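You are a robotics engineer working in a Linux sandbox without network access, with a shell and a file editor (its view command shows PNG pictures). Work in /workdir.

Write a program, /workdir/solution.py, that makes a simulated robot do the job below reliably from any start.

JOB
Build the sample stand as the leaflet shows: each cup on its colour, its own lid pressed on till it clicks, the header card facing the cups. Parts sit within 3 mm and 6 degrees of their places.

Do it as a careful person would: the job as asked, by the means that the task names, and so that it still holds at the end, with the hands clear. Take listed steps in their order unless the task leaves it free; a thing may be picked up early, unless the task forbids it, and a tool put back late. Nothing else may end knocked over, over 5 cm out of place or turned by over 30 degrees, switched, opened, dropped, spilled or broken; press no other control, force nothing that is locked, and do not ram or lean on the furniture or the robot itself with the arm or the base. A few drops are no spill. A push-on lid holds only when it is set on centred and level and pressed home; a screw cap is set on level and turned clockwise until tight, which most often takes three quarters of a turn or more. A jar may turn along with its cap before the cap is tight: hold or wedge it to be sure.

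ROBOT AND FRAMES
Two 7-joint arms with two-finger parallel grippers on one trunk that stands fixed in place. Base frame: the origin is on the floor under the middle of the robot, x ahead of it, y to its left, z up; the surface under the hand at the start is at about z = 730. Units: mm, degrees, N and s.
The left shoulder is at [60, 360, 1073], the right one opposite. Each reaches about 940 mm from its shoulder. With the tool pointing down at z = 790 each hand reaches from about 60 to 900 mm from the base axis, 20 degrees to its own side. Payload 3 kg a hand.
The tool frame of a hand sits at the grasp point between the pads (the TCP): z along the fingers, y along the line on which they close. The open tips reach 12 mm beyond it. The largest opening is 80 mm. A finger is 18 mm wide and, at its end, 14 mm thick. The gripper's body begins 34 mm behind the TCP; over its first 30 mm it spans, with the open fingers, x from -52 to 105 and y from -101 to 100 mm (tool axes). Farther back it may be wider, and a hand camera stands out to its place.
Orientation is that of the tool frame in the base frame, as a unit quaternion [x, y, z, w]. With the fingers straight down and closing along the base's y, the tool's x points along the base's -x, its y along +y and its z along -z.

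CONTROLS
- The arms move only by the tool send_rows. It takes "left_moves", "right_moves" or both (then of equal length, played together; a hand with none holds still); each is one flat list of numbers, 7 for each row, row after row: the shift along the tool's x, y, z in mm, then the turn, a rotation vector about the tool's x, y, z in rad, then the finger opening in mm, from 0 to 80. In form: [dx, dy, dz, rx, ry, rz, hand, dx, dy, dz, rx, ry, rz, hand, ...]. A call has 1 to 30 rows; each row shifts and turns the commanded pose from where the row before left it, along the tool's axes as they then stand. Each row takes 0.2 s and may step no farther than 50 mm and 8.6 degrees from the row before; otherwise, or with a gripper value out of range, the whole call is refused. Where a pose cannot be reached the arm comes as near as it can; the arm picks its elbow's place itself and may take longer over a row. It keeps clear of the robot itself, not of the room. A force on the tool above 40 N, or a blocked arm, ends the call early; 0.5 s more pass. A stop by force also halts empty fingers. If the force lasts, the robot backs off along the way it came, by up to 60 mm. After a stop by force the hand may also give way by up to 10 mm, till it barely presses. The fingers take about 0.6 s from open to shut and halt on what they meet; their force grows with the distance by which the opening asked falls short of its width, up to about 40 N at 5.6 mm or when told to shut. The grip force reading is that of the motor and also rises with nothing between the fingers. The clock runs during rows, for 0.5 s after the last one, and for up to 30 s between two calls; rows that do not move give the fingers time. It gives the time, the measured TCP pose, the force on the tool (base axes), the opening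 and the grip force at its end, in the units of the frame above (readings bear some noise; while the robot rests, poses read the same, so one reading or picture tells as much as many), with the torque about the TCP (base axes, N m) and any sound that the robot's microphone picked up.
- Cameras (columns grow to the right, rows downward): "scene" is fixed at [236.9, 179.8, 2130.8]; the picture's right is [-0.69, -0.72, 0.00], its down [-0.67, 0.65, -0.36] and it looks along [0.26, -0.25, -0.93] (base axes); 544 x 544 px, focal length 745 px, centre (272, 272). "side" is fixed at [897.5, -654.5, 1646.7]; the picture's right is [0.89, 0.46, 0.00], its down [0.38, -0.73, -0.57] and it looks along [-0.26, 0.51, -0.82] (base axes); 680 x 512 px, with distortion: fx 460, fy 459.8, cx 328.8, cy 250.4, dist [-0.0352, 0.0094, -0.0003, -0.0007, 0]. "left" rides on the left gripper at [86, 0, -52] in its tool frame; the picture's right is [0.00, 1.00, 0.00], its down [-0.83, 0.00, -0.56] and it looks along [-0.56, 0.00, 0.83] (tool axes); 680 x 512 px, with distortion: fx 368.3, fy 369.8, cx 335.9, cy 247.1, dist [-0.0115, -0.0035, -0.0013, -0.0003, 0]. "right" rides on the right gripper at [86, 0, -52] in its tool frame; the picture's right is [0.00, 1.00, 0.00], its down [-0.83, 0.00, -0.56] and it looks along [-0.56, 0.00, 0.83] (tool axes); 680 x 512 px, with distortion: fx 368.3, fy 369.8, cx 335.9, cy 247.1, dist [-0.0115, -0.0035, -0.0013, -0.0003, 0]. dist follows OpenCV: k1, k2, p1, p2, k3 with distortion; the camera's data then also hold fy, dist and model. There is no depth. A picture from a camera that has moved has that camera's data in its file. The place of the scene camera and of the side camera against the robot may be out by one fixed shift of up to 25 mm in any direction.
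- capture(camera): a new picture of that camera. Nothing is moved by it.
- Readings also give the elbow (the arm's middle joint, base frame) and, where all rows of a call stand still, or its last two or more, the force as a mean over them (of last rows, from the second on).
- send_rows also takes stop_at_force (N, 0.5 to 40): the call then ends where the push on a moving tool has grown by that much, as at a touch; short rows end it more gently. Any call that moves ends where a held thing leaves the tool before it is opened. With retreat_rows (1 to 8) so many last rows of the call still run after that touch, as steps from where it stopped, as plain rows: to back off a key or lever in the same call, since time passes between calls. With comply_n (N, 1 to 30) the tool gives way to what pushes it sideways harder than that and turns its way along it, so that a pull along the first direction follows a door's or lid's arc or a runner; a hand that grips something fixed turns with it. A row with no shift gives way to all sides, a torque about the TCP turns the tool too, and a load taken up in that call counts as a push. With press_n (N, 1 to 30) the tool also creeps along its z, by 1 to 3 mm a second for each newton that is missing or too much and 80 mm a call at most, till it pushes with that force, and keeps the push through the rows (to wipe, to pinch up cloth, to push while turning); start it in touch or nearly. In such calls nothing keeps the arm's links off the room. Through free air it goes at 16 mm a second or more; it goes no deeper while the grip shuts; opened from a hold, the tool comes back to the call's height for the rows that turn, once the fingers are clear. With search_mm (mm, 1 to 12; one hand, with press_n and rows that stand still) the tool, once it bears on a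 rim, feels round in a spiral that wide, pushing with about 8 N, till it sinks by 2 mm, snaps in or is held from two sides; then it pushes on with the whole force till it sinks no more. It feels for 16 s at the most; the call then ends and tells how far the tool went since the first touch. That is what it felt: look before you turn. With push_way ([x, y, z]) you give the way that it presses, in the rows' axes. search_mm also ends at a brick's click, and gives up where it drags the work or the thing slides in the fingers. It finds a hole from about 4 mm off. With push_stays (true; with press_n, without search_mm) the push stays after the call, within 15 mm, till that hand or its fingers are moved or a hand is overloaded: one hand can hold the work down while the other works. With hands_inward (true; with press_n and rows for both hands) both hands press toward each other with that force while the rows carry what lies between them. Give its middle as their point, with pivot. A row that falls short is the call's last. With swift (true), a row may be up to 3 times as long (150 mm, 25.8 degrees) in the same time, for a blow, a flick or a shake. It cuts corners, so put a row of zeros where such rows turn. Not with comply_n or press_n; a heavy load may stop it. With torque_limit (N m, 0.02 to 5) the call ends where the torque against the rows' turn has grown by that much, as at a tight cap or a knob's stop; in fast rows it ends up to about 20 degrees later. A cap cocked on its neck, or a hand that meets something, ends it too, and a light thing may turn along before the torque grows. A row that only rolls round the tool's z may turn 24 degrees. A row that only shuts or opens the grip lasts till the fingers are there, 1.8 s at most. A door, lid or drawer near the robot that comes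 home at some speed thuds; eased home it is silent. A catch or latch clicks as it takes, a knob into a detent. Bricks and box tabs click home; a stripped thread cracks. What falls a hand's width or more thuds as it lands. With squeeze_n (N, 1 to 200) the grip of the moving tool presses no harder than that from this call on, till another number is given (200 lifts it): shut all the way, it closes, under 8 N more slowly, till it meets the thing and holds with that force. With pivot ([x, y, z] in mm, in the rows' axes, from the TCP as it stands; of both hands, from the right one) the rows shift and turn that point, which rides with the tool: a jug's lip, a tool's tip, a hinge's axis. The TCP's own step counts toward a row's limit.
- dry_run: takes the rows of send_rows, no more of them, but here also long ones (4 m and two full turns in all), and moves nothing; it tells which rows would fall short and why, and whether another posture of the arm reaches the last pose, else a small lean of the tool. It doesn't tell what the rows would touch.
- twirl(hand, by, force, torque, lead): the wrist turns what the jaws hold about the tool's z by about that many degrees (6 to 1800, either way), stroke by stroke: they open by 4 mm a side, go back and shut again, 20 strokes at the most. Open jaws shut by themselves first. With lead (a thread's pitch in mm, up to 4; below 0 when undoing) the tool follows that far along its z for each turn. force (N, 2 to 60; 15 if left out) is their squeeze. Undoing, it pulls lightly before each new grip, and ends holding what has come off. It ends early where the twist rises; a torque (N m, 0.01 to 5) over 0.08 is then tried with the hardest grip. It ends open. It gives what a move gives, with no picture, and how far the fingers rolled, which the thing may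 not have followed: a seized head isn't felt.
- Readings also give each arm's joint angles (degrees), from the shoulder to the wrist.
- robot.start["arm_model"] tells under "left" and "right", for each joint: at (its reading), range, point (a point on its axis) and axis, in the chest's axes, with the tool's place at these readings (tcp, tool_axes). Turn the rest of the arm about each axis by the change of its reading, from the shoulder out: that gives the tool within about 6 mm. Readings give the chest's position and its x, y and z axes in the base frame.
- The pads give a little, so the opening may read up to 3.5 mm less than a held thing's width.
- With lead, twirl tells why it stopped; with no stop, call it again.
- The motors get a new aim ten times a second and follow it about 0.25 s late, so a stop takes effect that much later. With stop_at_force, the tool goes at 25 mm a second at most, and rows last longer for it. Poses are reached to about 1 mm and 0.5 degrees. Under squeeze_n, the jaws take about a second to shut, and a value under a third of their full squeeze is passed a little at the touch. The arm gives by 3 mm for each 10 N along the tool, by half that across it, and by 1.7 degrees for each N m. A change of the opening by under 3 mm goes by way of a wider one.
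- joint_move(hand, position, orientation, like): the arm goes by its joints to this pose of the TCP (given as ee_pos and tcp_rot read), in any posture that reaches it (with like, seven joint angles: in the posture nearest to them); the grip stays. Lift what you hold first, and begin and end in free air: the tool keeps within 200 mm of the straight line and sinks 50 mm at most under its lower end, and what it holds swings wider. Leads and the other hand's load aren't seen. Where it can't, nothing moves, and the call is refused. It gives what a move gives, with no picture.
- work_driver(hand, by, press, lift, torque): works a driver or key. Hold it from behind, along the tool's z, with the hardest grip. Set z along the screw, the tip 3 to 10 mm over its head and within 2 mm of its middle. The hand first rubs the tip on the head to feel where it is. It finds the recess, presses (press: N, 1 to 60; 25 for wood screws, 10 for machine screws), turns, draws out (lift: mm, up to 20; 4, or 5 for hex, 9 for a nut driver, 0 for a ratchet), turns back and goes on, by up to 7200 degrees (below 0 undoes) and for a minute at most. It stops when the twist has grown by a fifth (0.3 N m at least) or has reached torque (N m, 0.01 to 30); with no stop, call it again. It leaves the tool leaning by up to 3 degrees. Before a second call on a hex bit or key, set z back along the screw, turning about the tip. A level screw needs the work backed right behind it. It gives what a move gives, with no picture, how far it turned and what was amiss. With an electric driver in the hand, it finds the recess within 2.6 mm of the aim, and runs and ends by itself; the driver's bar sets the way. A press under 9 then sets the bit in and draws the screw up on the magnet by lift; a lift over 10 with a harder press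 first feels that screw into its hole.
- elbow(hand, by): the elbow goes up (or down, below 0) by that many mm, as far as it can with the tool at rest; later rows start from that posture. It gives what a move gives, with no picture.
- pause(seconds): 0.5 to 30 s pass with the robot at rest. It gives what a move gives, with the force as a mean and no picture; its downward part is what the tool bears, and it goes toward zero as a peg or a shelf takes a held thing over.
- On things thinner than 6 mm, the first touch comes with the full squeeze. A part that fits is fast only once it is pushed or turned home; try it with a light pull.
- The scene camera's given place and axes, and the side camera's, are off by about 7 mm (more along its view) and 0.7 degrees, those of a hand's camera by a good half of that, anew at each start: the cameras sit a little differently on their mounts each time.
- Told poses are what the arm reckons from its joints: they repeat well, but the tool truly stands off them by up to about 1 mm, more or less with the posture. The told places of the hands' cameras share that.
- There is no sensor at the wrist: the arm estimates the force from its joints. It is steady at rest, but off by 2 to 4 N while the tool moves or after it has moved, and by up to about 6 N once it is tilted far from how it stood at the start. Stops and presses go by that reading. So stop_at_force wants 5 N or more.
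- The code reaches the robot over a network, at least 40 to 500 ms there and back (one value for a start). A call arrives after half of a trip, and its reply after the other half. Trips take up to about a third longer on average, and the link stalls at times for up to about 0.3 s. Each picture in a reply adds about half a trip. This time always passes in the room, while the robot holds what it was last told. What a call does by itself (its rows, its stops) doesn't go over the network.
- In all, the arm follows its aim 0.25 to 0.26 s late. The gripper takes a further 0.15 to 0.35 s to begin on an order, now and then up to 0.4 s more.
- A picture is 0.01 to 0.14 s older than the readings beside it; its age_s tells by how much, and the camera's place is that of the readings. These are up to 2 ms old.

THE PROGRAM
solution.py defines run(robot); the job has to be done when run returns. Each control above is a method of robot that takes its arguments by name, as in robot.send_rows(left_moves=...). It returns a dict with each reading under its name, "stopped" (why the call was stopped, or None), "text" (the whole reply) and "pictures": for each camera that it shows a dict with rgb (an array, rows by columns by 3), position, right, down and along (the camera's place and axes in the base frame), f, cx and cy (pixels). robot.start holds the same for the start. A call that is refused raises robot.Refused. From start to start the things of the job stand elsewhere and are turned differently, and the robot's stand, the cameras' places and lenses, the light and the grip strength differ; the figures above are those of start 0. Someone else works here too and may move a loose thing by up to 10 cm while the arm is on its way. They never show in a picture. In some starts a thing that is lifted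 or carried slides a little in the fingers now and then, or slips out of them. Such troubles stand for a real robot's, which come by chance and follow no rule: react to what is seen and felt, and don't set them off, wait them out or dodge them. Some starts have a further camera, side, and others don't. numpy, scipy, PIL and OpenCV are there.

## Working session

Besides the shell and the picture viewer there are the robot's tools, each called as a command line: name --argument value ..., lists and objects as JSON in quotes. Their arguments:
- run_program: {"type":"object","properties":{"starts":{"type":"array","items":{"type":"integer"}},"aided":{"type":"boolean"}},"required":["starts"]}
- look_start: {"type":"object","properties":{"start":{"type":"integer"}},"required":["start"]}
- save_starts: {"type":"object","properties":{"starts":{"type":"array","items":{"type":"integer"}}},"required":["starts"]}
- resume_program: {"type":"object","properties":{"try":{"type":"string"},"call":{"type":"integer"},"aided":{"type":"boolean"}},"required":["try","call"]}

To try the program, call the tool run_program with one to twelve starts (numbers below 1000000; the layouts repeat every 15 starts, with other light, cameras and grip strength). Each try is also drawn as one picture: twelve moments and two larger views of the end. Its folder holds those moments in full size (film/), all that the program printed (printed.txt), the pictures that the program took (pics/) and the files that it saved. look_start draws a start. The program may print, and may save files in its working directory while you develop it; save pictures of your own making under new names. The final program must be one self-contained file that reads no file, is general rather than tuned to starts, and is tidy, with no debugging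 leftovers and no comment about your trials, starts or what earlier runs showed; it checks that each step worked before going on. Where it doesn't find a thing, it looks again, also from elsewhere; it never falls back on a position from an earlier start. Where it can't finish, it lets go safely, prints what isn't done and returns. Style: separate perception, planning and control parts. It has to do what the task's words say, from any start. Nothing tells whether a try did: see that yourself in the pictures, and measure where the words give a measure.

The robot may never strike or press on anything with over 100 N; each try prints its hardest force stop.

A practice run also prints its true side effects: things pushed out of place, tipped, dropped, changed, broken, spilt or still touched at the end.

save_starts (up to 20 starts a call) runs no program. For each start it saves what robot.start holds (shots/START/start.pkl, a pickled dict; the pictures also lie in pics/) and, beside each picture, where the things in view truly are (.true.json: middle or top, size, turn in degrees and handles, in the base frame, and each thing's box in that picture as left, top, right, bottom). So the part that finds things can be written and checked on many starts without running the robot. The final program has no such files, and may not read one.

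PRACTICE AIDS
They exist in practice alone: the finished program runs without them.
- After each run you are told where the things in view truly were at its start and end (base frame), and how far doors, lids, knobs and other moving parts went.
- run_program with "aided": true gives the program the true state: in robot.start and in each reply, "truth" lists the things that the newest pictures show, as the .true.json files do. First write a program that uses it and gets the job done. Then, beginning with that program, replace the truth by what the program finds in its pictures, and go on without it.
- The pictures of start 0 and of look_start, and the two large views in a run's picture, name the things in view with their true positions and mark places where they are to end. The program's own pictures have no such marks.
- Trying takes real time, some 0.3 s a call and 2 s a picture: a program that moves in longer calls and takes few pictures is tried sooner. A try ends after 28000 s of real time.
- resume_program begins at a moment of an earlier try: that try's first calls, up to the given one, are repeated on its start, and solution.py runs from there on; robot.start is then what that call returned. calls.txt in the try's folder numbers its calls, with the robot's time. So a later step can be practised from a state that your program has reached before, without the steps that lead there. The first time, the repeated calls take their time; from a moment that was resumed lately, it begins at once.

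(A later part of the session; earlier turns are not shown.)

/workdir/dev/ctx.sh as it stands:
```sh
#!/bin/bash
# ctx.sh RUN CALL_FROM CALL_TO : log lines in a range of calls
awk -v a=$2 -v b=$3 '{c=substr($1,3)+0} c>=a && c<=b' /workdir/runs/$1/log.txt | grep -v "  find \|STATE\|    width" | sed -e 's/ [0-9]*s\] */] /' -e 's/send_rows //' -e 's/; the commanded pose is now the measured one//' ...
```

```bash
cd /workdir; cat src/a_geom.py; cat src/c_vision.py
```

```text
"""Builds the cup sample stand: uprights, shelf, pegs, cups, lids and header card.

Units are mm, degrees, N and s. A pose is a 4 x 4 matrix in the robot's base frame.
"""
import itertools
import re
from collections import Counter
from contextlib import suppress
from dataclasses import dataclass, replace
from functools import cached_property

import cv2
import numpy as np
from scipy import ndimage, sparse
from scipy.spatial.transform import Rotation


# ======================================================================================
# Geometry
# ======================================================================================

def shift(x=0.0, y=0.0, z=0.0):
    pose = np.eye(4)
    pose[:3, 3] = x, y, z
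    return pose


def turn(axis, degrees):
    a, b = {'x': (1, 2), 'y': (2, 0), 'z': (0, 1)}[axis]
    c, s = np.cos(np.radians(degrees)), np.sin(np.radians(degrees))
    pose = np.eye(4)
    pose[a, a], pose[a, b], pose[b, a], pose[b, b] = c, -s, s, c
    return pose


def flat(x, y, z, yaw=0.0):
    return shift(x, y, z) @ turn('z', yaw)


def twist(v):
    """The pose of a shift v[:3] with a rotation vector v[3:] in degrees."""
    pose = shift(*v[:3])
    pose[:3, :3] = cv2.Rodrigues(np.radians(np.asarray(v[3:], float)))[0]
    return pose


def untwist(pose):
    return np.r_[pose[:3, 3], Rotation.from_matrix(pose[:3, :3]).as_rotvec(degrees=True)]


def inverse(pose):
    out = np.eye(4)
    out[:3, :3] = pose[:3, :3].T
    out[:3, 3] = -pose[:3, :3].T @ pose[:3, 3]
    return out


def apply(pose, points):
    return np.asarray(points, float) @ pose[:3, :3].T + pose[:3, 3]


def yaw_of(pose):
    return np.degrees(np.arctan2(pose[1, 0] - pose[0, 1], pose[0, 0] + pose[1, 1]))


def tilt_of(pose):
    return np.degrees(np.arccos(np.clip(pose[2, 2], -1, 1)))


def wrap(degrees, period=360.0):
    return (degrees + period / 2) % period - period / 2


def gap(a, b):
    """Distance and angle between two poses."""
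    v = untwist(inverse(a) @ b)
    return np.linalg.norm(v[:3]), np.linalg.norm(v[3:])


def ring(radius, z, count, x=0.0, y=0.0):
    angles = np.arange(count) * 2 * np.pi / count
    return np.c_[x + radius * np.cos(angles), y + radius * np.sin(angles), np.full(count, z)]


def lattice(xs, ys, zs):
    return np.array(list(itertools.product(xs, ys, zs)), float)


class Convex:
    """A convex solid: the points p with normals @ p <= offsets."""

    def __init__(self, normals, offsets, corners):
        self.normals, self.offsets = np.array(normals, float), np.array(offsets, float)
        self.corners = np.array(corners, float)

    @classmethod
    def box(cls, xs, ys, zs):
        lo, hi = np.array([sorted(xs), sorted(ys), sorted(zs)]).T
        return cls(np.r_[np.eye(3), -np.eye(3)], np.r_[hi, -lo], lattice(xs, ys, zs))

    @classmethod
    def cone(cls, x, y, zs, radii, outer=False, sides=24):
        """A cut cone as a prism, drawn inside the circle or, with outer, round it."""
        around = ring(1, 0, sides)[:, :2]
        r0, r1 = np.array(radii) * (1.0 if outer else np.cos(np.pi / sides))
        slope = (r1 - r0) / (zs[1] - zs[0])
        scale = 1 / np.hypot(1, slope)
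        normals = np.r_[np.c_[around, np.full(sides, -slope)] * scale, [[0, 0, 1], [0, 0, -1]]]
        offsets = np.r_[(around @ [x, y] + r0 - slope * zs[0]) * scale, zs[1], -zs[0]]
        corners = np.vstack([ring(r, z, sides, x, y) for r, z in zip(radii, zs)])
        return cls(normals, offsets, corners)

    def moved(self, pose):
        normals = self.normals @ pose[:3, :3].T
        return Convex(normals, self.offsets + normals @ pose[:3, 3], apply(pose, self.corners))

    def crossing(self, points, rays, grow):
        """The stretch of t in which points + t * rays lies in the solid, grown by so much."""
        room = self.offsets + grow - points @ self.normals.T
        rate = rays @ self.normals.T
        t = room / np.where(np.abs(rate) < 1e-9, 1e-9, rate)
        leaving = rate > -1e-9
        return np.where(leaving, -np.inf, t).max(1), np.where(leaving, t, np.inf).min(1)

    def distance(self, points):
        """A lower bound of the distance from the solid, below zero inside it."""
        return (points @ self.normals.T - self.offsets).max(-1)


class Shape:
    """A thing's solids with their hollows, and the edges and colours that a picture shows of it.
    It looks the same after a turn by its period (0 if it is round), and stands so high above the table.
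    A doubtful share of its patches of colour may look wrong, and it may lean by its slack about its x."""

    def __init__(self, spacing=2.0, period=360, stand=0.0):
        self.spacing, self.period, self.stand = spacing, period, stand
        self.doubtful, self.slack = 0.0, 0.0
        self.solids, self.cones, self.tubes, self.patches, self.marks = [], [], [], [], []
        self.points, self.tangents = np.zeros((0, 3)), np.zeros((0, 3))

    def paint(self, tint, spots, wanted=True):
        """Spots that show this tint or, if it is not wanted, anything else."""
        self.patches.append((tint, np.array(list(spots), float), wanted))

    def mark(self, tint, point, area):
        """A patch of colour by which the thing can be picked out."""
        self.marks.append((tint, np.array(point, float), area))

    def solid(self, body, *hollows):
        self.solids.append((body, hollows))

    def line(self, a, b):
        a, b = np.array(a, float), np.array(b, float)
        length = np.linalg.norm(b - a)
        count = max(2, int(length / self.spacing + 0.37))
        inset = min(1.2, length / 4) / length
        self.points = np.r_[self.points, a + np.linspace(inset, 1 - inset, count)[:, None] * (b - a)]
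        self.tangents = np.r_[self.tangents, np.tile((b - a) / length, (count, 1))]

    def outline(self, xs, ys, zs):
        """The edges of a box, or of a rectangle where one of the spans is a single value."""
        for a, b in itertools.combinations(itertools.product(xs, ys, zs), 2):
            if np.count_nonzero(np.subtract(a, b)) == 1:
                self.line(a, b)

    def circle(self, x, y, z, radius, count=48):
        self.points = np.r_[self.points, ring(radius, z, count, x, y)]
        self.tangents = np.r_[self.tangents, np.cross([0, 0, 1], ring(1, 0, count))]

    def cone(self, zs, radii, *hollows):
        self.solid(Convex.cone(0, 0, zs, radii), *hollows)
        self.cones.append((zs, radii))

    def tube(self, z, radius, thickness):
        """A rolled rim."""
        core = Shape()
        core.circle(0, 0, z, radius, 56)
        self.tubes.append((core, thickness))

    def edges(self, eye):
        """Edge points and tangents, with the silhouettes of round bodies as seen from the eye, and which
        of them belong to a rim: those run so that the bright rim is always on the same side."""
        points, tangents = [self.points], [self.tangents]
        for core, thickness in self.tubes:
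            across = np.cross(core.tangents, eye - core.points)
            across *= thickness / np.linalg.norm(across, axis=1, keepdims=True)
            points += [core.points + across, core.points - across]
            tangents += [core.tangents, -core.tangents]
        first, last = len(self.points), sum(map(len, points))
        for (z0, z1), (r0, r1) in self.cones:
            level = r0 + (r1 - r0) / (z1 - z0) * (eye[2] - z0)
            spread = np.arccos(np.clip(level / max(np.hypot(*eye[:2]), 1e-6), -1, 1))
            for angle in np.arctan2(eye[1], eye[0]) + np.array([spread, -spread]):
                a, b = (np.array([r * np.cos(angle), r * np.sin(angle), z]) for r, z in ((r0, z0), (r1, z1)))
                steps = np.linspace(0.15, 0.85, max(2, int((z1 - z0) / self.spacing + 0.37)))
                points.append(a + steps[:, None] * (b - a))
                tangents.append(np.tile((b - a) / np.linalg.norm(b - a), (len(steps), 1)))
        index = np.arange(sum(map(len, points)))
        return np.vstack(points), np.vstack(tangents), (index >= first) & (index < last)

    def faces(self, points, eye):
        """Which points on or by the shape the eye sees, and not at a grazing angle."""
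        rays = (eye - points) / np.linalg.norm(eye - points, axis=1, keepdims=True)
        return ~self.hides(points, eye, -0.4) & (self.distance(points + 6 * rays) > 2.2)

    def hides(self, points, eye, grow=-0.08):
        """Which of the points (in the shape's frame) lie behind the shape for the eye."""
        rays = eye - points
        hidden = np.zeros(len(points), bool)
        for body, hollows in self.solids:
            enter, leave = body.crossing(points, rays, grow)
            enter, leave = np.maximum(enter, 0), np.minimum(leave, 1)
            hit = np.flatnonzero((enter < leave) & ~hidden)
            for hollow in hollows:
                first, last = hollow.crossing(points[hit], rays[hit], -grow)
                hit = hit[(first > enter[hit]) | (last < leave[hit])]
            hidden[hit] = True
        return hidden

    def distance(self, points):
        return np.min([body.distance(points) for body, _ in self.solids], axis=0)

    def corners(self):
        return np.vstack([body.corners for body, _ in self.solids] + [core.points for core, _ in self.tubes])


class Group(Shape):
    """Shapes that are fixed to each other, given as (shape, pose) pairs."""

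    def __init__(self, members):
        super().__init__()
        self.members, self.doubtful = members, 0.3 if len(members) > 1 else 0.0
        for shape, pose in members:
            for body, hollows in shape.solids:
                self.solid(body.moved(pose), *(hollow.moved(pose) for hollow in hollows))
            for tint, point, area in shape.marks:
                self.mark(tint, apply(pose, point), area)
        for shape, pose in members:
            for tint, spots, wanted in shape.patches:
                spots = apply(pose, spots)
                spots = spots[~self.hides(spots, np.array([0, 0, 3000]), -0.4)]
                if wanted and tint != 'table' and len(spots) > 4:
                    self.paint(tint, spots)

    def edges(self, eye):
        found = []
        for shape, pose in self.members:
            points, tangents, rims = shape.edges(apply(inverse(pose), eye))
            found.append((apply(pose, points), tangents @ pose[:3, :3].T, rims))
        return [np.concatenate(column) for column in zip(*found)]


class Squeezed(Shape):
    """A soft shape, pressed together along its y to a share of its width."""

    def __init__(self, shape, share):
        super().__init__()
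        self.shape, self.scale = shape, np.array([1.0, share, 1.0])

    def edges(self, eye):
        points, tangents, rims = self.shape.edges(eye / self.scale)
        return points * self.scale, tangents * self.scale, rims

    def hides(self, points, eye, grow=-0.08):
        return self.shape.hides(points / self.scale, eye / self.scale, grow)

# ======================================================================================
# Perception: pictures, and fitting shapes to their edges
# ======================================================================================

FIXED = 1e-3

# Ranges of log(red / green), log(blue / green) and log(brightness), each less that of the table's mat.
TINTS = {
    'mat': ((-0.06, 0.055), (-0.07, 0.055), (-1.3, 0.5)),
    'shaded mat': ((-0.08, 0.10), (-0.09, 0.08), (-1.3, 0.5)),
    'side table': ((0.19, 0.27), (-0.085, -0.01), (-0.5, 0.7)),
    'wood': ((0.29, 0.70), (-0.50, -0.13), (-1.7, 1.0)),
    'shelf': ((0.16, 0.36), (-0.26, -0.03), (0.1, 1.3)),
    'peg': ((0.20, 0.64), (-0.14, 0.12), (-1.7, 0.1)),
    'paper': ((0.09, 0.27), (-0.03, 0.14), (-1.0, 1.3)),
    'pale': ((0.09, 0.27), (-0.10, 0.06), (-0.5, 1.3)),
    'teal': ((-0.40, -0.06), (0.03, 0.30), (-2.0, -0.3)),
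    'yellow': ((0.15, 0.60), (-2.00, -0.48), (-1.7, 1.3)),
    'green': ((-1.00, -0.16), (-0.80, -0.11), (-2.0, 0.8)),
    'red': ((0.70, 2.00), (-0.35, 0.25), (-2.0, 0.8)),
    'blue': ((-1.00, -0.08), (0.33, 1.20), (-2.0, 0.8)),
    'black': ((0.02, 0.27), (0.03, 0.26), (-3.0, -0.2)),
    'ink': ((-0.15, 0.27), (-0.15, 0.30), (-3.5, -1.05)),
}
BIT = {tint: 1 << index for index, tint in enumerate(TINTS)}
BIT['table'] = BIT['shaded mat'] | BIT['side table']


class Camera:
    """What is known of one hand's camera."""

    def __init__(self):
        self.mounts = []
        self.correction = np.eye(4)
        self.table_tint = None

    @property
    def told_mount(self):
        return twist(np.median(self.mounts, axis=0))


class Picture:
    """One picture of a hand camera."""

    def __init__(self, data, camera, tool, opening):
        self.camera, self.opening = camera, opening
        self.told = shift(*data['position'])
        self.told[:3, :3] = Rotation.from_matrix(np.array([data['right'], data['down'], data['along']]).T).as_matrix()
        camera.mounts.append(untwist(inverse(tool) @ self.told))
        self.tool = self.told @ inverse(camera.told_mount)
        self.nudge = np.eye(4)
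        self.focal = np.array([data['f'], data.get('fy', data['f'])])
        self.centre = np.array([data['cx'], data['cy']]) - 0.4
        self.distortion = np.array(data.get('dist', np.zeros(5)), float)
        self.rgb = np.asarray(data['rgb'])
        self.smooth = cv2.GaussianBlur(self.rgb.astype(np.float32), (0, 0), 0.8)
        self.size = np.array(self.rgb.shape[1::-1])
        self.grain = np.median(np.linalg.norm(self.smooth[::4, 1:] - self.smooth[::4, :-1], axis=2))
        self.fingers = finger_shape(opening)

    @property
    def pose(self):
        return self.told @ self.nudge @ self.camera.correction

    @property
    def eye(self):
        return self.pose[:3, 3]

    @property
    def hand(self):
        """The pose of the tool that carries the camera."""
        return self.told @ self.nudge @ inverse(self.told) @ self.tool

    def project(self, points):
        """Pixels of points in the base frame, and whether they lie in the picture."""
        local = apply(inverse(self.pose), points)
        depth = np.maximum(local[..., 2], 1.0)
        x, y = (np.clip(local[..., i] / depth, -1.5, 1.5) for i in (0, 1))
        k1, k2, p1, p2, k3 = self.distortion
        r2 = x * x + y * y
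        radial = 1 + r2 * (k1 + r2 * (k2 + r2 * k3))
        bent = np.stack([x * radial + 2 * p1 * x * y + p2 * (r2 + 2 * x * x),
                         y * radial + p1 * (r2 + 2 * y * y) + 2 * p2 * x * y], -1)
        pixels = bent * self.focal + self.centre
        return pixels, (local[..., 2] > 20) & np.all((pixels > 4) & (pixels < self.size - 5), axis=-1)

    def on_level(self, pixels, z):
        """Where the rays through these pixels meet a level plane."""
        matrix = np.array([[self.focal[0], 0, self.centre[0]], [0, self.focal[1], self.centre[1]], [0, 0, 1]])
        plain = cv2.undistortPoints(np.array(pixels, float).reshape(-1, 1, 2), matrix, self.distortion)[:, 0]
        rays = np.c_[plain, np.ones(len(plain))] @ self.pose[:3, :3].T
        return self.eye + rays * (z - self.eye[2]) / np.minimum(rays[:, 2:], -1e-3)

    @cached_property
    def hues(self):
        red, green, blue = cv2.split(cv2.GaussianBlur(self.smooth, (0, 0), 1.0) + 4)
        return np.log(np.dstack([red / green, blue / green, (red + green + blue) / 3]))

    @cached_property
    def tints(self):
        """For each pixel, one bit for each tint that it may be."""
        hues = self.hues - self.camera.table_tint.astype(np.float32)
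        bits = np.zeros(self.rgb.shape[:2], np.uint16)
        for tint, ranges in TINTS.items():
            bits[cv2.inRange(hues, *np.array(ranges).T) > 0] |= BIT[tint]
        return bits

    def silhouette(self, pairs):
        """The pixels that these (shape, pose) pairs take up."""
        mask = np.zeros(self.rgb.shape[:2], np.uint8)
        for shape, pose in pairs:
            for body, _ in shape.solids:
                corners = apply(pose, body.corners)
                if apply(inverse(self.pose), corners)[:, 2].max() > 20:
                    cv2.fillConvexPoly(mask, cv2.convexHull(self.project(corners)[0].round().astype(np.int32)), 1)
        return cv2.dilate(mask, np.ones((5, 5), np.uint8)) > 0

    def covered(self, points, others, grow=0.6):
        """Which points lie behind the fingers or behind other (shape, pose) pairs."""
        hidden = np.zeros(len(points), bool)
        for shape, pose in [(self.fingers, self.hand), *others]:
            into = inverse(pose)
            free = np.flatnonzero(~hidden)
            hidden[free] = shape.hides(apply(into, points[free]), apply(into, self.eye), grow)
        return hidden


def lookup(image, pixels):
    columns, rows = (np.clip(pixels[..., i].round().astype(int), 0, image.shape[1 - i] - 1) for i in (0, 1))
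    return image[rows, columns]


def sample(image, pixels):
    pixels = np.asarray(pixels, np.float32)
    flat_pixels = pixels.reshape(-1, 2)
    padded = np.resize(flat_pixels, (-(-len(flat_pixels) // 1024), 1024, 2))
    values = cv2.remap(image, padded, None, cv2.INTER_LINEAR, borderMode=cv2.BORDER_REPLICATE)
    return values.reshape(-1, *image.shape[2:])[:len(flat_pixels)].reshape(pixels.shape[:-1] + image.shape[2:])


class Outline:
    """The edge points of a shape that a picture should show."""

    def __init__(self, picture, shape, pose, others=(), own_fingers=False):
        self.picture = picture
        eye = apply(inverse(pose), picture.eye)
        points, tangents, rims = shape.edges(eye)
        keep = np.flatnonzero(picture.project(apply(pose, points))[1])
        if not own_fingers:
            keep = keep[~shape.hides(points[keep], eye)]
            keep = keep[~picture.covered(apply(pose, points[keep]), others)]
        self.points, self.tangents, self.rims = points[keep], tangents[keep], rims[keep]

    def __len__(self):
        return len(self.points)

    def place(self, pose):
        """The points in the base frame, their pixels, and the edges' normals in the picture."""
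        points = apply(pose, self.points)
        pixels = self.picture.project(points)[0]
        along = self.picture.project(points + 0.2 * self.tangents @ pose[:3, :3].T)[0] - pixels
        along /= np.linalg.norm(along, axis=1, keepdims=True) + 1e-9
        return points, pixels, np.c_[-along[:, 1], along[:, 0]]

    def match(self, pose, reach):
        """Looks across each edge, so many pixels to either side, for the edge in the picture."""
        picture = self.picture
        points, pixels, normals = self.place(pose)
        steps = np.arange(-reach - 1, reach + 1.01, 0.5)
        across = pixels[:, None] + steps[:, None] * normals[:, None]
        along = np.c_[normals[:, 1], -normals[:, 0]][:, None]
        profile = np.mean([sample(picture.smooth, across + k * along) for k in (-1.6, 0, 1.6)], axis=0)
        change = profile[:, 2:] - profile[:, :-2]
        slope = np.linalg.norm(change, axis=2) * ~(self.rims[:, None] & (change.sum(2) > 0))
        steps = steps[1:-1]
        peaks = np.zeros_like(slope)
        peaks[:, 1:-1] = slope[:, 1:-1] * ((slope[:, 1:-1] >= slope[:, 2:]) & (slope[:, 1:-1] > slope[:, :-2]))
        floor = 1.3 * picture.grain + 0.012 * profile.mean((1, 2))
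        contrast = np.maximum(peaks / floor[:, None] - 1, 0)
        best = np.argmax(np.sqrt(np.minimum(contrast, 8)) * np.exp(-(steps / reach) ** 2), axis=1)
        rows, best = np.arange(len(best)), best.clip(1, len(steps) - 2)
        before, peak, after = (slope[rows, best + k] for k in (-1, 0, 1))
        error = steps[best] + np.clip(0.25 * (before - after) / np.minimum(before - 2 * peak + after, -1e-6), -0.3, 0.3)
        certainty = np.clip(contrast[rows, best] / 2, 0, 1)

        local = apply(inverse(picture.pose), points)
        scaled = normals * picture.focal / local[:, 2:]
        pull = np.c_[scaled, -(scaled * local[:, :2]).sum(1) / local[:, 2]] @ picture.pose[:3, :3].T
        weight = certainty / (1 + (error / (0.25 * reach)) ** 2) ** 2
        return Matches(points, pull, error, weight, (certainty > 0.15) & (np.abs(error) < 1.0))


@dataclass
class Matches:
    """Edge points with their offsets in pixels, and the pixels per mm by which a shift moves them."""
    points: np.ndarray
    pull: np.ndarray
    error: np.ndarray
    weight: np.ndarray
    hit: np.ndarray

    def jacobian(self, frame):
        """How the offsets answer to a small twist of the points in this frame."""
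        pull = self.pull @ frame[:3, :3]
        return np.c_[pull, np.radians(np.cross(apply(inverse(frame), self.points), pull))]


@dataclass
class Fit:
    pose: np.ndarray
    agreement: float
    points: int

    def good(self, agreement=0.55, points=25):
        return self.agreement >= agreement and self.points >= points


def edge_score(outline, pose, moves):
    """How well the outline lies on the picture's edges after each of these shifts."""
    picture = outline.picture
    points, pixels, normals = outline.place(pose)
    pick = slice(None, None, max(1, len(points) // 160))
    points, pixels, normals, rims = points[pick], pixels[pick], normals[pick], outline.rims[pick]
    rates = np.stack([picture.project(points + axis)[0] - pixels for axis in np.eye(3)])
    moved = pixels + np.tensordot(moves, rates, 1)
    ahead, behind = sample(picture.smooth, moved + 1.2 * normals), sample(picture.smooth, moved - 1.2 * normals)
    floor = 4 * picture.grain + 0.06 * (ahead + behind).mean(-1)
    step = np.linalg.norm(ahead - behind, axis=-1) / floor * ~(rims & ((ahead - behind).sum(-1) > 0))
    return (step ** 2 / (1 + step ** 2)).mean(1) * len(outline)


def grid(reach, step, axes=np.eye(3)[:2]):
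    ticks = np.arange(-reach, reach + step / 2, step)
    return np.array(list(itertools.product(ticks, repeat=len(axes)))) @ axes


def snap(shape, poses, pictures, moves, others=()):
    """Of these poses, each with each of the shifts, the one that fits the pictures best."""
    best, best_score = poses[0], -1.0
    for pose in poses:
        outlines = [o for o in (Outline(p, shape, pose, others) for p in pictures) if len(o) > 8]
        if outlines:
            scores = sum(edge_score(o, pose, moves) for o in outlines) / (sum(map(len, outlines)) + 10)
            if scores.max() > best_score:
                best, best_score = shift(*moves[scores.argmax()]) @ pose, scores.max()
    return best


def refine(shape, pose, pictures, spread, others=(), reaches=(5, 3.5, 2.5, 2, 2), frame=None):
    """Fits a pose to the pictures' edges. The spread (mm and degrees, in the frame, by default the
    shape's own) is how far each of its six freedoms is expected to be off."""
    frame = pose if frame is None else frame
    stiffness, change = 1 / np.square(np.hypot(spread, [0, 0, 0, shape.slack, 0, 0])), np.zeros(6)
    fitted, matches = pose, []
    for index, reach in enumerate(reaches):
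        if index in (0, 2):
            outlines = [o for o in (Outline(p, shape, fitted, others) for p in pictures) if len(o) > 8]
        if not outlines:
            return Fit(pose, 0.0, 0)
        normal, drive = np.diag(stiffness), -stiffness * change
        matches = [outline.match(fitted, reach) for outline in outlines]
        for match in matches:
            jacobian = match.jacobian(frame @ twist(change))
            normal = normal + jacobian.T @ (jacobian * match.weight[:, None])
            drive = drive + jacobian.T @ (match.weight * match.error)
        change = change + np.linalg.solve(normal, drive)
        fitted = frame @ twist(change) @ inverse(frame) @ pose
    hits = np.concatenate([match.hit for match in matches])
    return Fit(fitted, hits.mean(), len(hits))


def calibrate_on_fingers(camera, pictures):
    """Finds the camera's shift on its mount from where its pictures show the fingers."""
    camera.correction = np.eye(4)
    for reach, step in ((12, 0.8), (0.8, 0.2)):
        moves = grid(reach, step, np.eye(3))
        score = 0
        for picture in pictures:
            outline = Outline(picture, picture.fingers, picture.hand, own_fingers=True)
            score = score + edge_score(outline, picture.hand, -moves @ picture.pose[:3, :3].T)
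        camera.correction = camera.correction @ shift(*moves[np.argmax(score)])


def adjust(pictures, things, reaches=(6, 4, 3, 2, 2)):
    """Fits the cameras' mounts, the things on the table and the table's height to all pictures at once.
    Returns the change of that height."""
    cameras = list({id(p.camera): p.camera for p in pictures}.values())
    spreads = ([[5, 5, 5, 0.6, 0.6, 0.6]] * len(cameras) + [[0.35, 0.35, 0.35, 0.04, 0.04, 0.04]] * len(pictures)
               + [[5, 5, FIXED, FIXED, FIXED, 5]] * len(things) + [[FIXED, FIXED, 5, FIXED, FIXED, FIXED]])
    stiffness = 1 / np.square(np.ravel(spreads))
    slot = {id(item): 6 * i + np.arange(6) for i, item in enumerate([*cameras, *pictures, *things, None])}
    change = np.zeros(len(stiffness))
    for item in cameras:
        change[slot[id(item)]] = untwist(item.correction)
    for item in pictures:
        change[slot[id(item)]] = untwist(item.nudge)
    for index, reach in enumerate(reaches):
        if index in (0, 2):
            outlines = [(None, Outline(p, p.fingers, p.hand, own_fingers=True)) for p in pictures]
            outlines += [(t, Outline(p, t.shape, t.pose, blockers(p, t.shape, t.pose, things, t)))
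                         for p in pictures for t in things if p.project(t.pose[:3, 3])[1] or t.radius > 100]
        normal, drive = np.diag(stiffness), -stiffness * change
        for thing, outline in outlines:
            picture = outline.picture
            if len(outline) < 12:
                continue
            match = outline.match(picture.hand if thing is None else thing.pose, reach)
            blocks = [(picture.camera, -match.jacobian(picture.pose))]
            if thing is not None:
                blocks += [(picture, -match.jacobian(picture.told)), (thing, match.jacobian(thing.pose)),
                           (None, match.jacobian(np.eye(4)))]
            columns = np.concatenate([slot[id(item)] for item, _ in blocks])
            jacobian = np.hstack([block for _, block in blocks])
            weight = match.weight * min(1.0, 150 / len(outline)) * (0.3 if thing is None else 1.0)
            normal[np.ix_(columns, columns)] += jacobian.T @ (jacobian * weight[:, None])
            drive[columns] += jacobian.T @ (weight * match.error)
        step = np.linalg.solve(normal, drive)
        change += step
        for item in cameras:
            item.correction = item.correction @ twist(step[slot[id(item)]])
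        for item in pictures:
            item.nudge = item.nudge @ twist(step[slot[id(item)]])
        for item in things:
            item.pose = shift(z=step[-4]) @ item.pose @ twist(step[slot[id(item)]])
    return change[-4]


def blockers(picture, shape, pose, things, itself=None):
    """The (shape, pose) pairs of those things that may stand between the camera and a shape."""
    corners = shape.corners()
    middle = apply(pose, corners.mean(0)) - picture.eye
    distance = np.linalg.norm(middle)
    spread = np.arctan2(np.linalg.norm(corners - corners.mean(0), axis=1).max(), distance)
    found = []
    for thing in things:
        if thing is not itself and thing.pose is not None:
            other = thing.middle - picture.eye
            angle = np.arccos(np.clip(other @ middle / np.linalg.norm(other) / distance, -1, 1))
            if angle < spread + np.arcsin(min(1.0, thing.radius / np.linalg.norm(other))):
                found.append((thing.shape, thing.pose))
    return found
```

```bash
cd /workdir; cat dev/view.py dev/st.py dev/ed.py; for r in runs/030_*; do echo "== $r"; grep -c "" $r/log.txt; grep "Trouble\|Stopped\|SLIP\|LOST\|force on the tool above\|Not in\|built" $r/log.txt | cut -c1-110 | head -24; done
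```

```text
from data import *
import sys
def loadpic(run,n):
    d=pickle.load(open(f'/workdir/runs/{run}/p{n}.pkl','rb'))
    cam=Camera(); cam.correction=d['corr']; cam.table_tint=d['tint']
    T=d['told']; data=dict(position=T[:3,3],right=T[:3,0],down=T[:3,1],along=T[:3,2],f=d['focal'][0],fy=d['focal'][1],cx=d['centre'][0]+.4,cy=d['centre'][1]+.4,dist=d['dist'],rgb=cv2.imdecode(d['rgb'],1))
    p=Picture(data,cam,d['tool'],d['opening']); p.side=d['side']; return p
def shape_of(k,c): return globals()[k+'_shape'](*([c] if c else []))
def fits(run,n,p):
    out=[]
    for f in sorted(glob.glob(f'/workdir/runs/{run}/f{n}_*.pkl')):
        d=pickle.load(open(f,'rb')); out.append((Group([(base_shape(),np.eye(4))]+[(shape_of(k,c),q) for k,c,q in d['members']]) if d['kind']=='stand' else shape_of(d['kind'],d['colour']),p.hand@d['pose'] if '_hand_' in f else d['pose']))
    return out
def show(run,n,scale=1):
    p=loadpic(run,n); F=fits(run,n,p)
    im=overlay(p,[(s,q,[o for o in F if o[0] is not s]) for s,q in F],2)
    im=cv2.resize(im,None,fx=scale/2,fy=scale/2,interpolation=cv2.INTER_AREA); cv2.putText(im,str(n),(5,22),0,.7,(255,255,0),2); return im
if __name__=='__main__':
    ns=sys.argv[2:]; mosaic([show(sys.argv[1],int(n),1.5 if len(ns)==1 else 1 if len(ns)<5 else .7) for n in ns],1 if len(ns)==1 else 2 if len(ns)<5 else 3,'/tmp/v.png')
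from data import *
import time
_src=open('/workdir/dev/log.py').read(); import pickle as _pk
exec(_src[_src.index('def load_state'):])
class R: start={}
def bench(path):
    b=Assembly(R()); load_state(b,open('/workdir/runs/'+path,'rb').read()); return b
def sub(p, a, b, n=1):
    p='/workdir/'+p; s=open(p).read(); assert a in s, (p, a); open(p,'w').write(s.replace(a,b) if n==0 else s.replace(a,b,n))
def between(p, a, b, new):
    p='/workdir/'+p; s=open(p).read(); i=s.index(a); j=s.index(b,i) if b else len(s); open(p,'w').write(s[:i]+new+s[j:])
== runs/030_start12
286
[c273 p79 751s] Trouble: the yellow cup is not where it was.
[c275 p79 767s] Trouble: the right arm was stopped in row 7 (right hand): the force on the tool passed its lim
[c277 p79 781s] Trouble: the right arm was stopped in row 2 (right hand): the force on the tool passed its lim
[c279 p79 795s] Trouble: the right arm was stopped in row 2 (right hand): the force on the tool passed its lim
[c281 p79 808s] Trouble: the right arm was stopped in row 2 (right hand): the force on the tool passed its lim
[c283 p79 823s] Stopped: the right arm was stopped in row 2 (right hand): the force on the tool passed its lim
[c283 p79 823s] Not in place: yellow lid, green lid, red lid, blue lid, black lid, card.
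== runs/030_start13
364
[c339 p95 906s] Trouble: the stand is not where it was.
[c342 p95 931s] Trouble: the right arm was stopped in row 10 (right hand): the force on the tool passed its li
[c344 p95 942s] Trouble: the right arm was stopped in row 3 (right hand): the force on the tool passed its lim
[c346 p95 955s] Trouble: the right arm was stopped in row 3 (right hand): the force on the tool passed its lim
[c348 p95 969s] Trouble: the right arm was stopped in row 3 (right hand): the force on the tool passed its lim
[c350 p95 982s] Stopped: the right arm was stopped in row 2 (right hand): the force on the tool passed its lim
[c350 p95 982s] Not in place: blue lid, black lid, card.
== runs/030_start15
435
[c109 p32 324s] Trouble: the fingers missed the peg.
[c265 p79 812s] Trouble: the blue cup is not where it was.
[c493 p144 1537s] The stand is built.
== runs/030_start16
549
[c127 p38 366s] Trouble: the stand is not where it was.
[c210 p65 695s] SLIP peg at [ 383. -128.  744.] base frame [ 192. -210.   13.] w 6.1
[c212 p66 700s] Trouble: the peg is not in the fingers as it was taken.
[c419 p127 1333s] Trouble: the right arm falls short of its goal.
[c477 p148 1531s] SLIP green lid at [384. -35. 744.] base frame [  99. -208.   15.] w 9.4
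[c479 p149 1535s] Trouble: the green lid is not in the fingers as it was taken.
[c651 p197 2038s] The stand is built.
== runs/030_start17
452
[c126 p36 444s] Trouble: the shelf does not go into its place.
[c171 p55 711s] Trouble: the stand is not where it was.
[c207 p71 928s] LOST black cup (pictures up to 71)
[c419 p124 1577s] Trouble: the right arm falls short of its goal.
[c502 p150 1855s] Trouble: the right arm falls short of its goal.
[c504 p150 1860s] Trouble: the right arm falls short of its goal.
[c506 p150 1865s] Trouble: the right arm falls short of its goal.
[c508 p150 1870s] Trouble: the right arm falls short of its goal.
[c510 p150 1876s] Trouble: the right arm falls short of its goal.
[c512 p150 1881s] Stopped: the right arm falls short of its goal.
[c512 p150 1881s] Not in place: red lid, blue lid, card.
== runs/030_start18
346
[c236 p70 582s] SLIP black cup at [479. 222. 750.] base frame [168. 168.  20.] w 50.8
[c238 p71 585s] Trouble: the black cup is not in the fingers as it was taken.
[c286 p91 747s] Trouble: the black cup is not where it was.
[c394 p130 1150s] Trouble: the yellow cup is not where it was.
[c397 p131 1166s] Trouble: the yellow lid is not in the fingers as it was taken.
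[c400 p132 1174s] Trouble: the yellow lid is not in the fingers as it was taken.
[c403 p133 1182s] Trouble: the yellow lid is not in the fingers as it was taken.
[c406 p134 1190s] Trouble: the yellow lid is not in the fingers as it was taken.
[c409 p135 1199s] Stopped: the yellow lid is not in the fingers as it was taken.
[c409 p135 1199s] Not in place: yellow lid, green lid, red lid, blue lid, black lid, card.
== runs/030_start19
127
[c55 p24 174s] LOST peg (pictures up to 24)
[c157 p47 529s] Trouble: the right arm falls short of its goal.
[c160 p47 532s] Trouble: the right arm falls short of its goal.
[c163 p47 535s] Trouble: the right arm falls short of its goal.
[c166 p47 539s] Trouble: the right arm falls short of its goal.
[c169 p47 542s] Trouble: the right arm falls short of its goal.
[c172 p47 545s] Stopped: the right arm falls short of its goal.
[c172 p47 545s] Not in place: peg, yellow cup, green cup, red cup, blue cup, black cup, yellow lid, green lid,
== runs/030_start21
432
[c261 p70 695s] Trouble: the blue cup is not in the fingers as it was taken.
[c422 p115 1207s] Trouble: the stand is not where it was.
[c488 p143 1465s] LOST green lid (pictures up to 143)
[c511 p148 1541s] Trouble: the red cup is not where it was.
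[c514 p149 1560s] Trouble: the red lid is not in the fingers as it was taken.
[c517 p150 1567s] Trouble: the red lid is not in the fingers as it was taken.
[c520 p151 1574s] Trouble: the red lid is not in the fingers as it was taken.
[c523 p152 1581s] Trouble: the red lid is not in the fingers as it was taken.
[c526 p153 1589s] Stopped: the red lid is not in the fingers as it was taken.
[c526 p153 1589s] Not in place: red lid, blue lid, black lid, card.
== runs/030_start22
999
[c243 p67 659s] Trouble: the yellow cup does not go into its place.
[c407 p118 1177s] Trouble: the black cup is not in the fingers as it was taken.
[c474 p147 1394s] LOST black cup (pictures up to 147)
[c601 p176 1830s] Trouble: the stand is not where it was.
[c694 p205 2105s] Trouble: the card does not go into its place.
[c776 p231 2357s] The stand is built.
== runs/030_start24
229
[c126 p35 317s] Trouble: the stand is not where it was.
[c198 p64 551s] LOST yellow lid (pictures up to 64)
[c198 p64 551s] LOST red lid (pictures up to 64)
[c209 p67 590s] Trouble: the stand is not where it was.
[c269 p89 802s] Trouble: the stand is not where it was.
[c327 p110 1015s] Trouble: the peg is not in the fingers as it was taken.
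[c330 p111 1020s] Trouble: the peg is not in the fingers as it was taken.
[c333 p112 1026s] Stopped: the peg is not in the fingers as it was taken.
[c333 p112 1026s] Not in place: peg, peg, yellow cup, green cup, red cup, blue cup, black cup, green lid, blue
== runs/030_start25
482
[c323 p89 900s] Trouble: the stand is not where it was.
[c326 p89 927s] Trouble: the right arm was stopped in row 9 (right hand): the force on the tool passed its lim
[c328 p89 944s] Trouble: the right arm was stopped in row 5 (right hand): the force on the tool passed its lim
[c394 p117 1216s] LOST red lid (pictures up to 117)
[c394 p117 1219s] Trouble: no hand can take the blue lid to its place.
[c434 p134 1372s] Trouble: no hand can take the blue lid to its place.
[c474 p151 1538s] Trouble: no hand can take the blue lid to its place.
[c514 p168 1700s] Trouble: no hand can take the blue lid to its place.
[c554 p185 1844s] Trouble: no hand can take the blue lid to its place.
[c557 p185 1866s] Not in place: blue lid, black lid, card.
== runs/030_start5
541
[c232 p66 654s] Trouble: the green cup is not where it was.
[c359 p106 1048s] SLIP black cup at [479.  37. 750.] base frame [ -15. -124.   20.] w 51.5
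[c361 p107 1053s] Trouble: the black cup is not in the fingers as it was taken.
[c461 p140 1309s] SLIP green lid at [ 448. -126.  745.] base frame [ 147. -153.   15.] w 18.5
[c463 p141 1312s] Trouble: the green lid is not in the fingers as it was taken.
[c587 p178 1660s] Trouble: the fingers missed the black lid.
[c677 p208 1890s] The stand is built.
```

```bash
cd /workdir; dev/ctx.sh 030_start12 255 275 170; echo; dev/ctx.sh 030_start13 325 342 170; cd dev; python3 view.py 030_start13 93 94 95
```

```text
[c255 p74] TAKE yellow lid right cost 0.0 at [ 456. -288. 742.] lean 0 roll 4 w 43.8 58 
[c257 p75] see yellow lid agree 0.91/159 moved [-0.17 -0.21 -0.13 0. 0. 0. ]
[c259 p75] settle [-0.21 0.42 -0.08 -0.06 0.1 0.07]
[c260 p75] feel short 0.18 F [0. 0.9 1.6]
[c261 p75] shut 43.4 22.5
[c263 p76] hand yellow lid agree 0.87/134 moved [ 0.08 -0.1 -0.22 -0.02 -0.28 -0. ]
[c263 p76] lifted yellow lid 43.4 22.1
[c265 p77] hand yellow lid agree 0.78/137 moved [ 0.1 -0.02 -0.07 -0.01 0.07 -0. ]
[c265 p77] see stand agree 0.68/654 moved [-0.33 -0.61 -0.59 0.01 -0.01 0.24]
[c265 p77] see yellow cup agree 0.88/94 moved [-0.16 0.04 0. 0. 0. 0. ]
[c267 p77] settle [-0.15 0.09 0.34 -0.29 0.13 0.12]
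[c268 p77] {'stop_at_force': 5} stopped in row 6 (right hand): touch
[c268 p77] feel short 3.6 F [-1. 1.6 -0.8]
[c269 p77] {'press_n': 14} heard: snap
[c269 p77] press 14 None [ 454.5 -135.1 799.9] F [-4.4 -0.6 14.3] w 43.4
[c270 p78] hand yellow lid agree 0.66/134 moved [-0.51 0.11 -0.39 -0.06 2.62 0. ]
[c270 p78] see stand agree 0.49/489 moved [ 0.12 0.03 -0.04 0.01 -0.01 0.05]
[c270 p78] misfit yellow lid 3.42 [ 0.58 -0.34 -2.29 0.15 2.63 -0.09]
[c273 p79] hand yellow lid agree 0.76/132 moved [ 0.77 -0.14 -1.4 0.23 -3.03 -0.01]
[c273 p79] see stand agree 0.54/643 moved [ 0.03 0.09 -0.17 0.01 0.01 0.03]
[c273 p79] see yellow cup agree 0.25/100 moved [ 2.56 -0.13 -0.03 -0. 0. -0. ]
[c273 p79] Trouble: the yellow cup is not where it was.
[c274 p79] still held True
[c275 p79] {} stopped in row 7 (right hand): the force on the tool passed its limit at 40 N (the readings are from after the stop)
[c275 p79] Trouble: the right arm was stopped in row 7 (right hand): the force on the tool passed its limit at 40 N (the readings are from after the stop).

[c325 p92] see blue lid agree 0.82/156 moved [-0.28 -0.06 -0.12 -0. 0. 0. ]
[c327 p92] settle [ 0.04 -0.14 0.99 -0.1 -0.06 -0.02]
[c328 p92] feel short 0.51 F [-0.5 -2.4 2.3]
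[c329 p92] shut 55.9 17.1
[c331 p93] hand blue lid agree 0.90/141 moved [-0.08 -0.19 -0.01 -0.08 -0. 0. ]
[c331 p93] lifted blue lid 55.9 17.5
[c333 p94] hand blue lid agree 0.75/141 moved [-0.01 0.04 0.07 -0.08 -0.06 -0. ]
[c333 p94] see stand agree 0.45/544 moved [-0.01 -0.22 0.07 -0. 0. -0.21]
[c333 p94] see blue cup agree 0.41/99 moved [ 0.44 0.92 -0. -0. -0. 0.01]
[c335 p94] settle [ 0.2 0.19 -0.23 0.11 0.07 -0.04]
[c336 p94] {'stop_at_force': 5} stopped in row 5 (right hand): touch
[c336 p94] feel short 6.8 F [-0.8 -1.4 2.9]
[c337 p94] press 14 None [ 595.7 -155.1 816.8] F [-2.2 -1.5 12.6] w 55.9
[c338 p94] {'press_n': 22} heard: snap
[c338 p94] press 22 None [ 596.1 -157. 813.9] F [-6.6 -7.1 22.9] w 55.9
[c339 p95] hand blue lid agree 0.74/137 moved [ 0.15 -0.08 -2.42 0.08 -0.2 0. ]
[c339 p95] see stand agree 0.36/423 moved [ 0.12 -0.17 0.25 -0. 0. -0.02]
[c339 p95] Trouble: the stand is not where it was.
[c340 p95] still held True
[c342 p95] {} stopped in row 10 (right hand): the force on the tool passed its limit at 48 N (the readings are from after the stop)
[c342 p95] Trouble: the right arm was stopped in row 10 (right hand): the force on the tool passed its limit at 48 N (the readings are from after the stop).
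```

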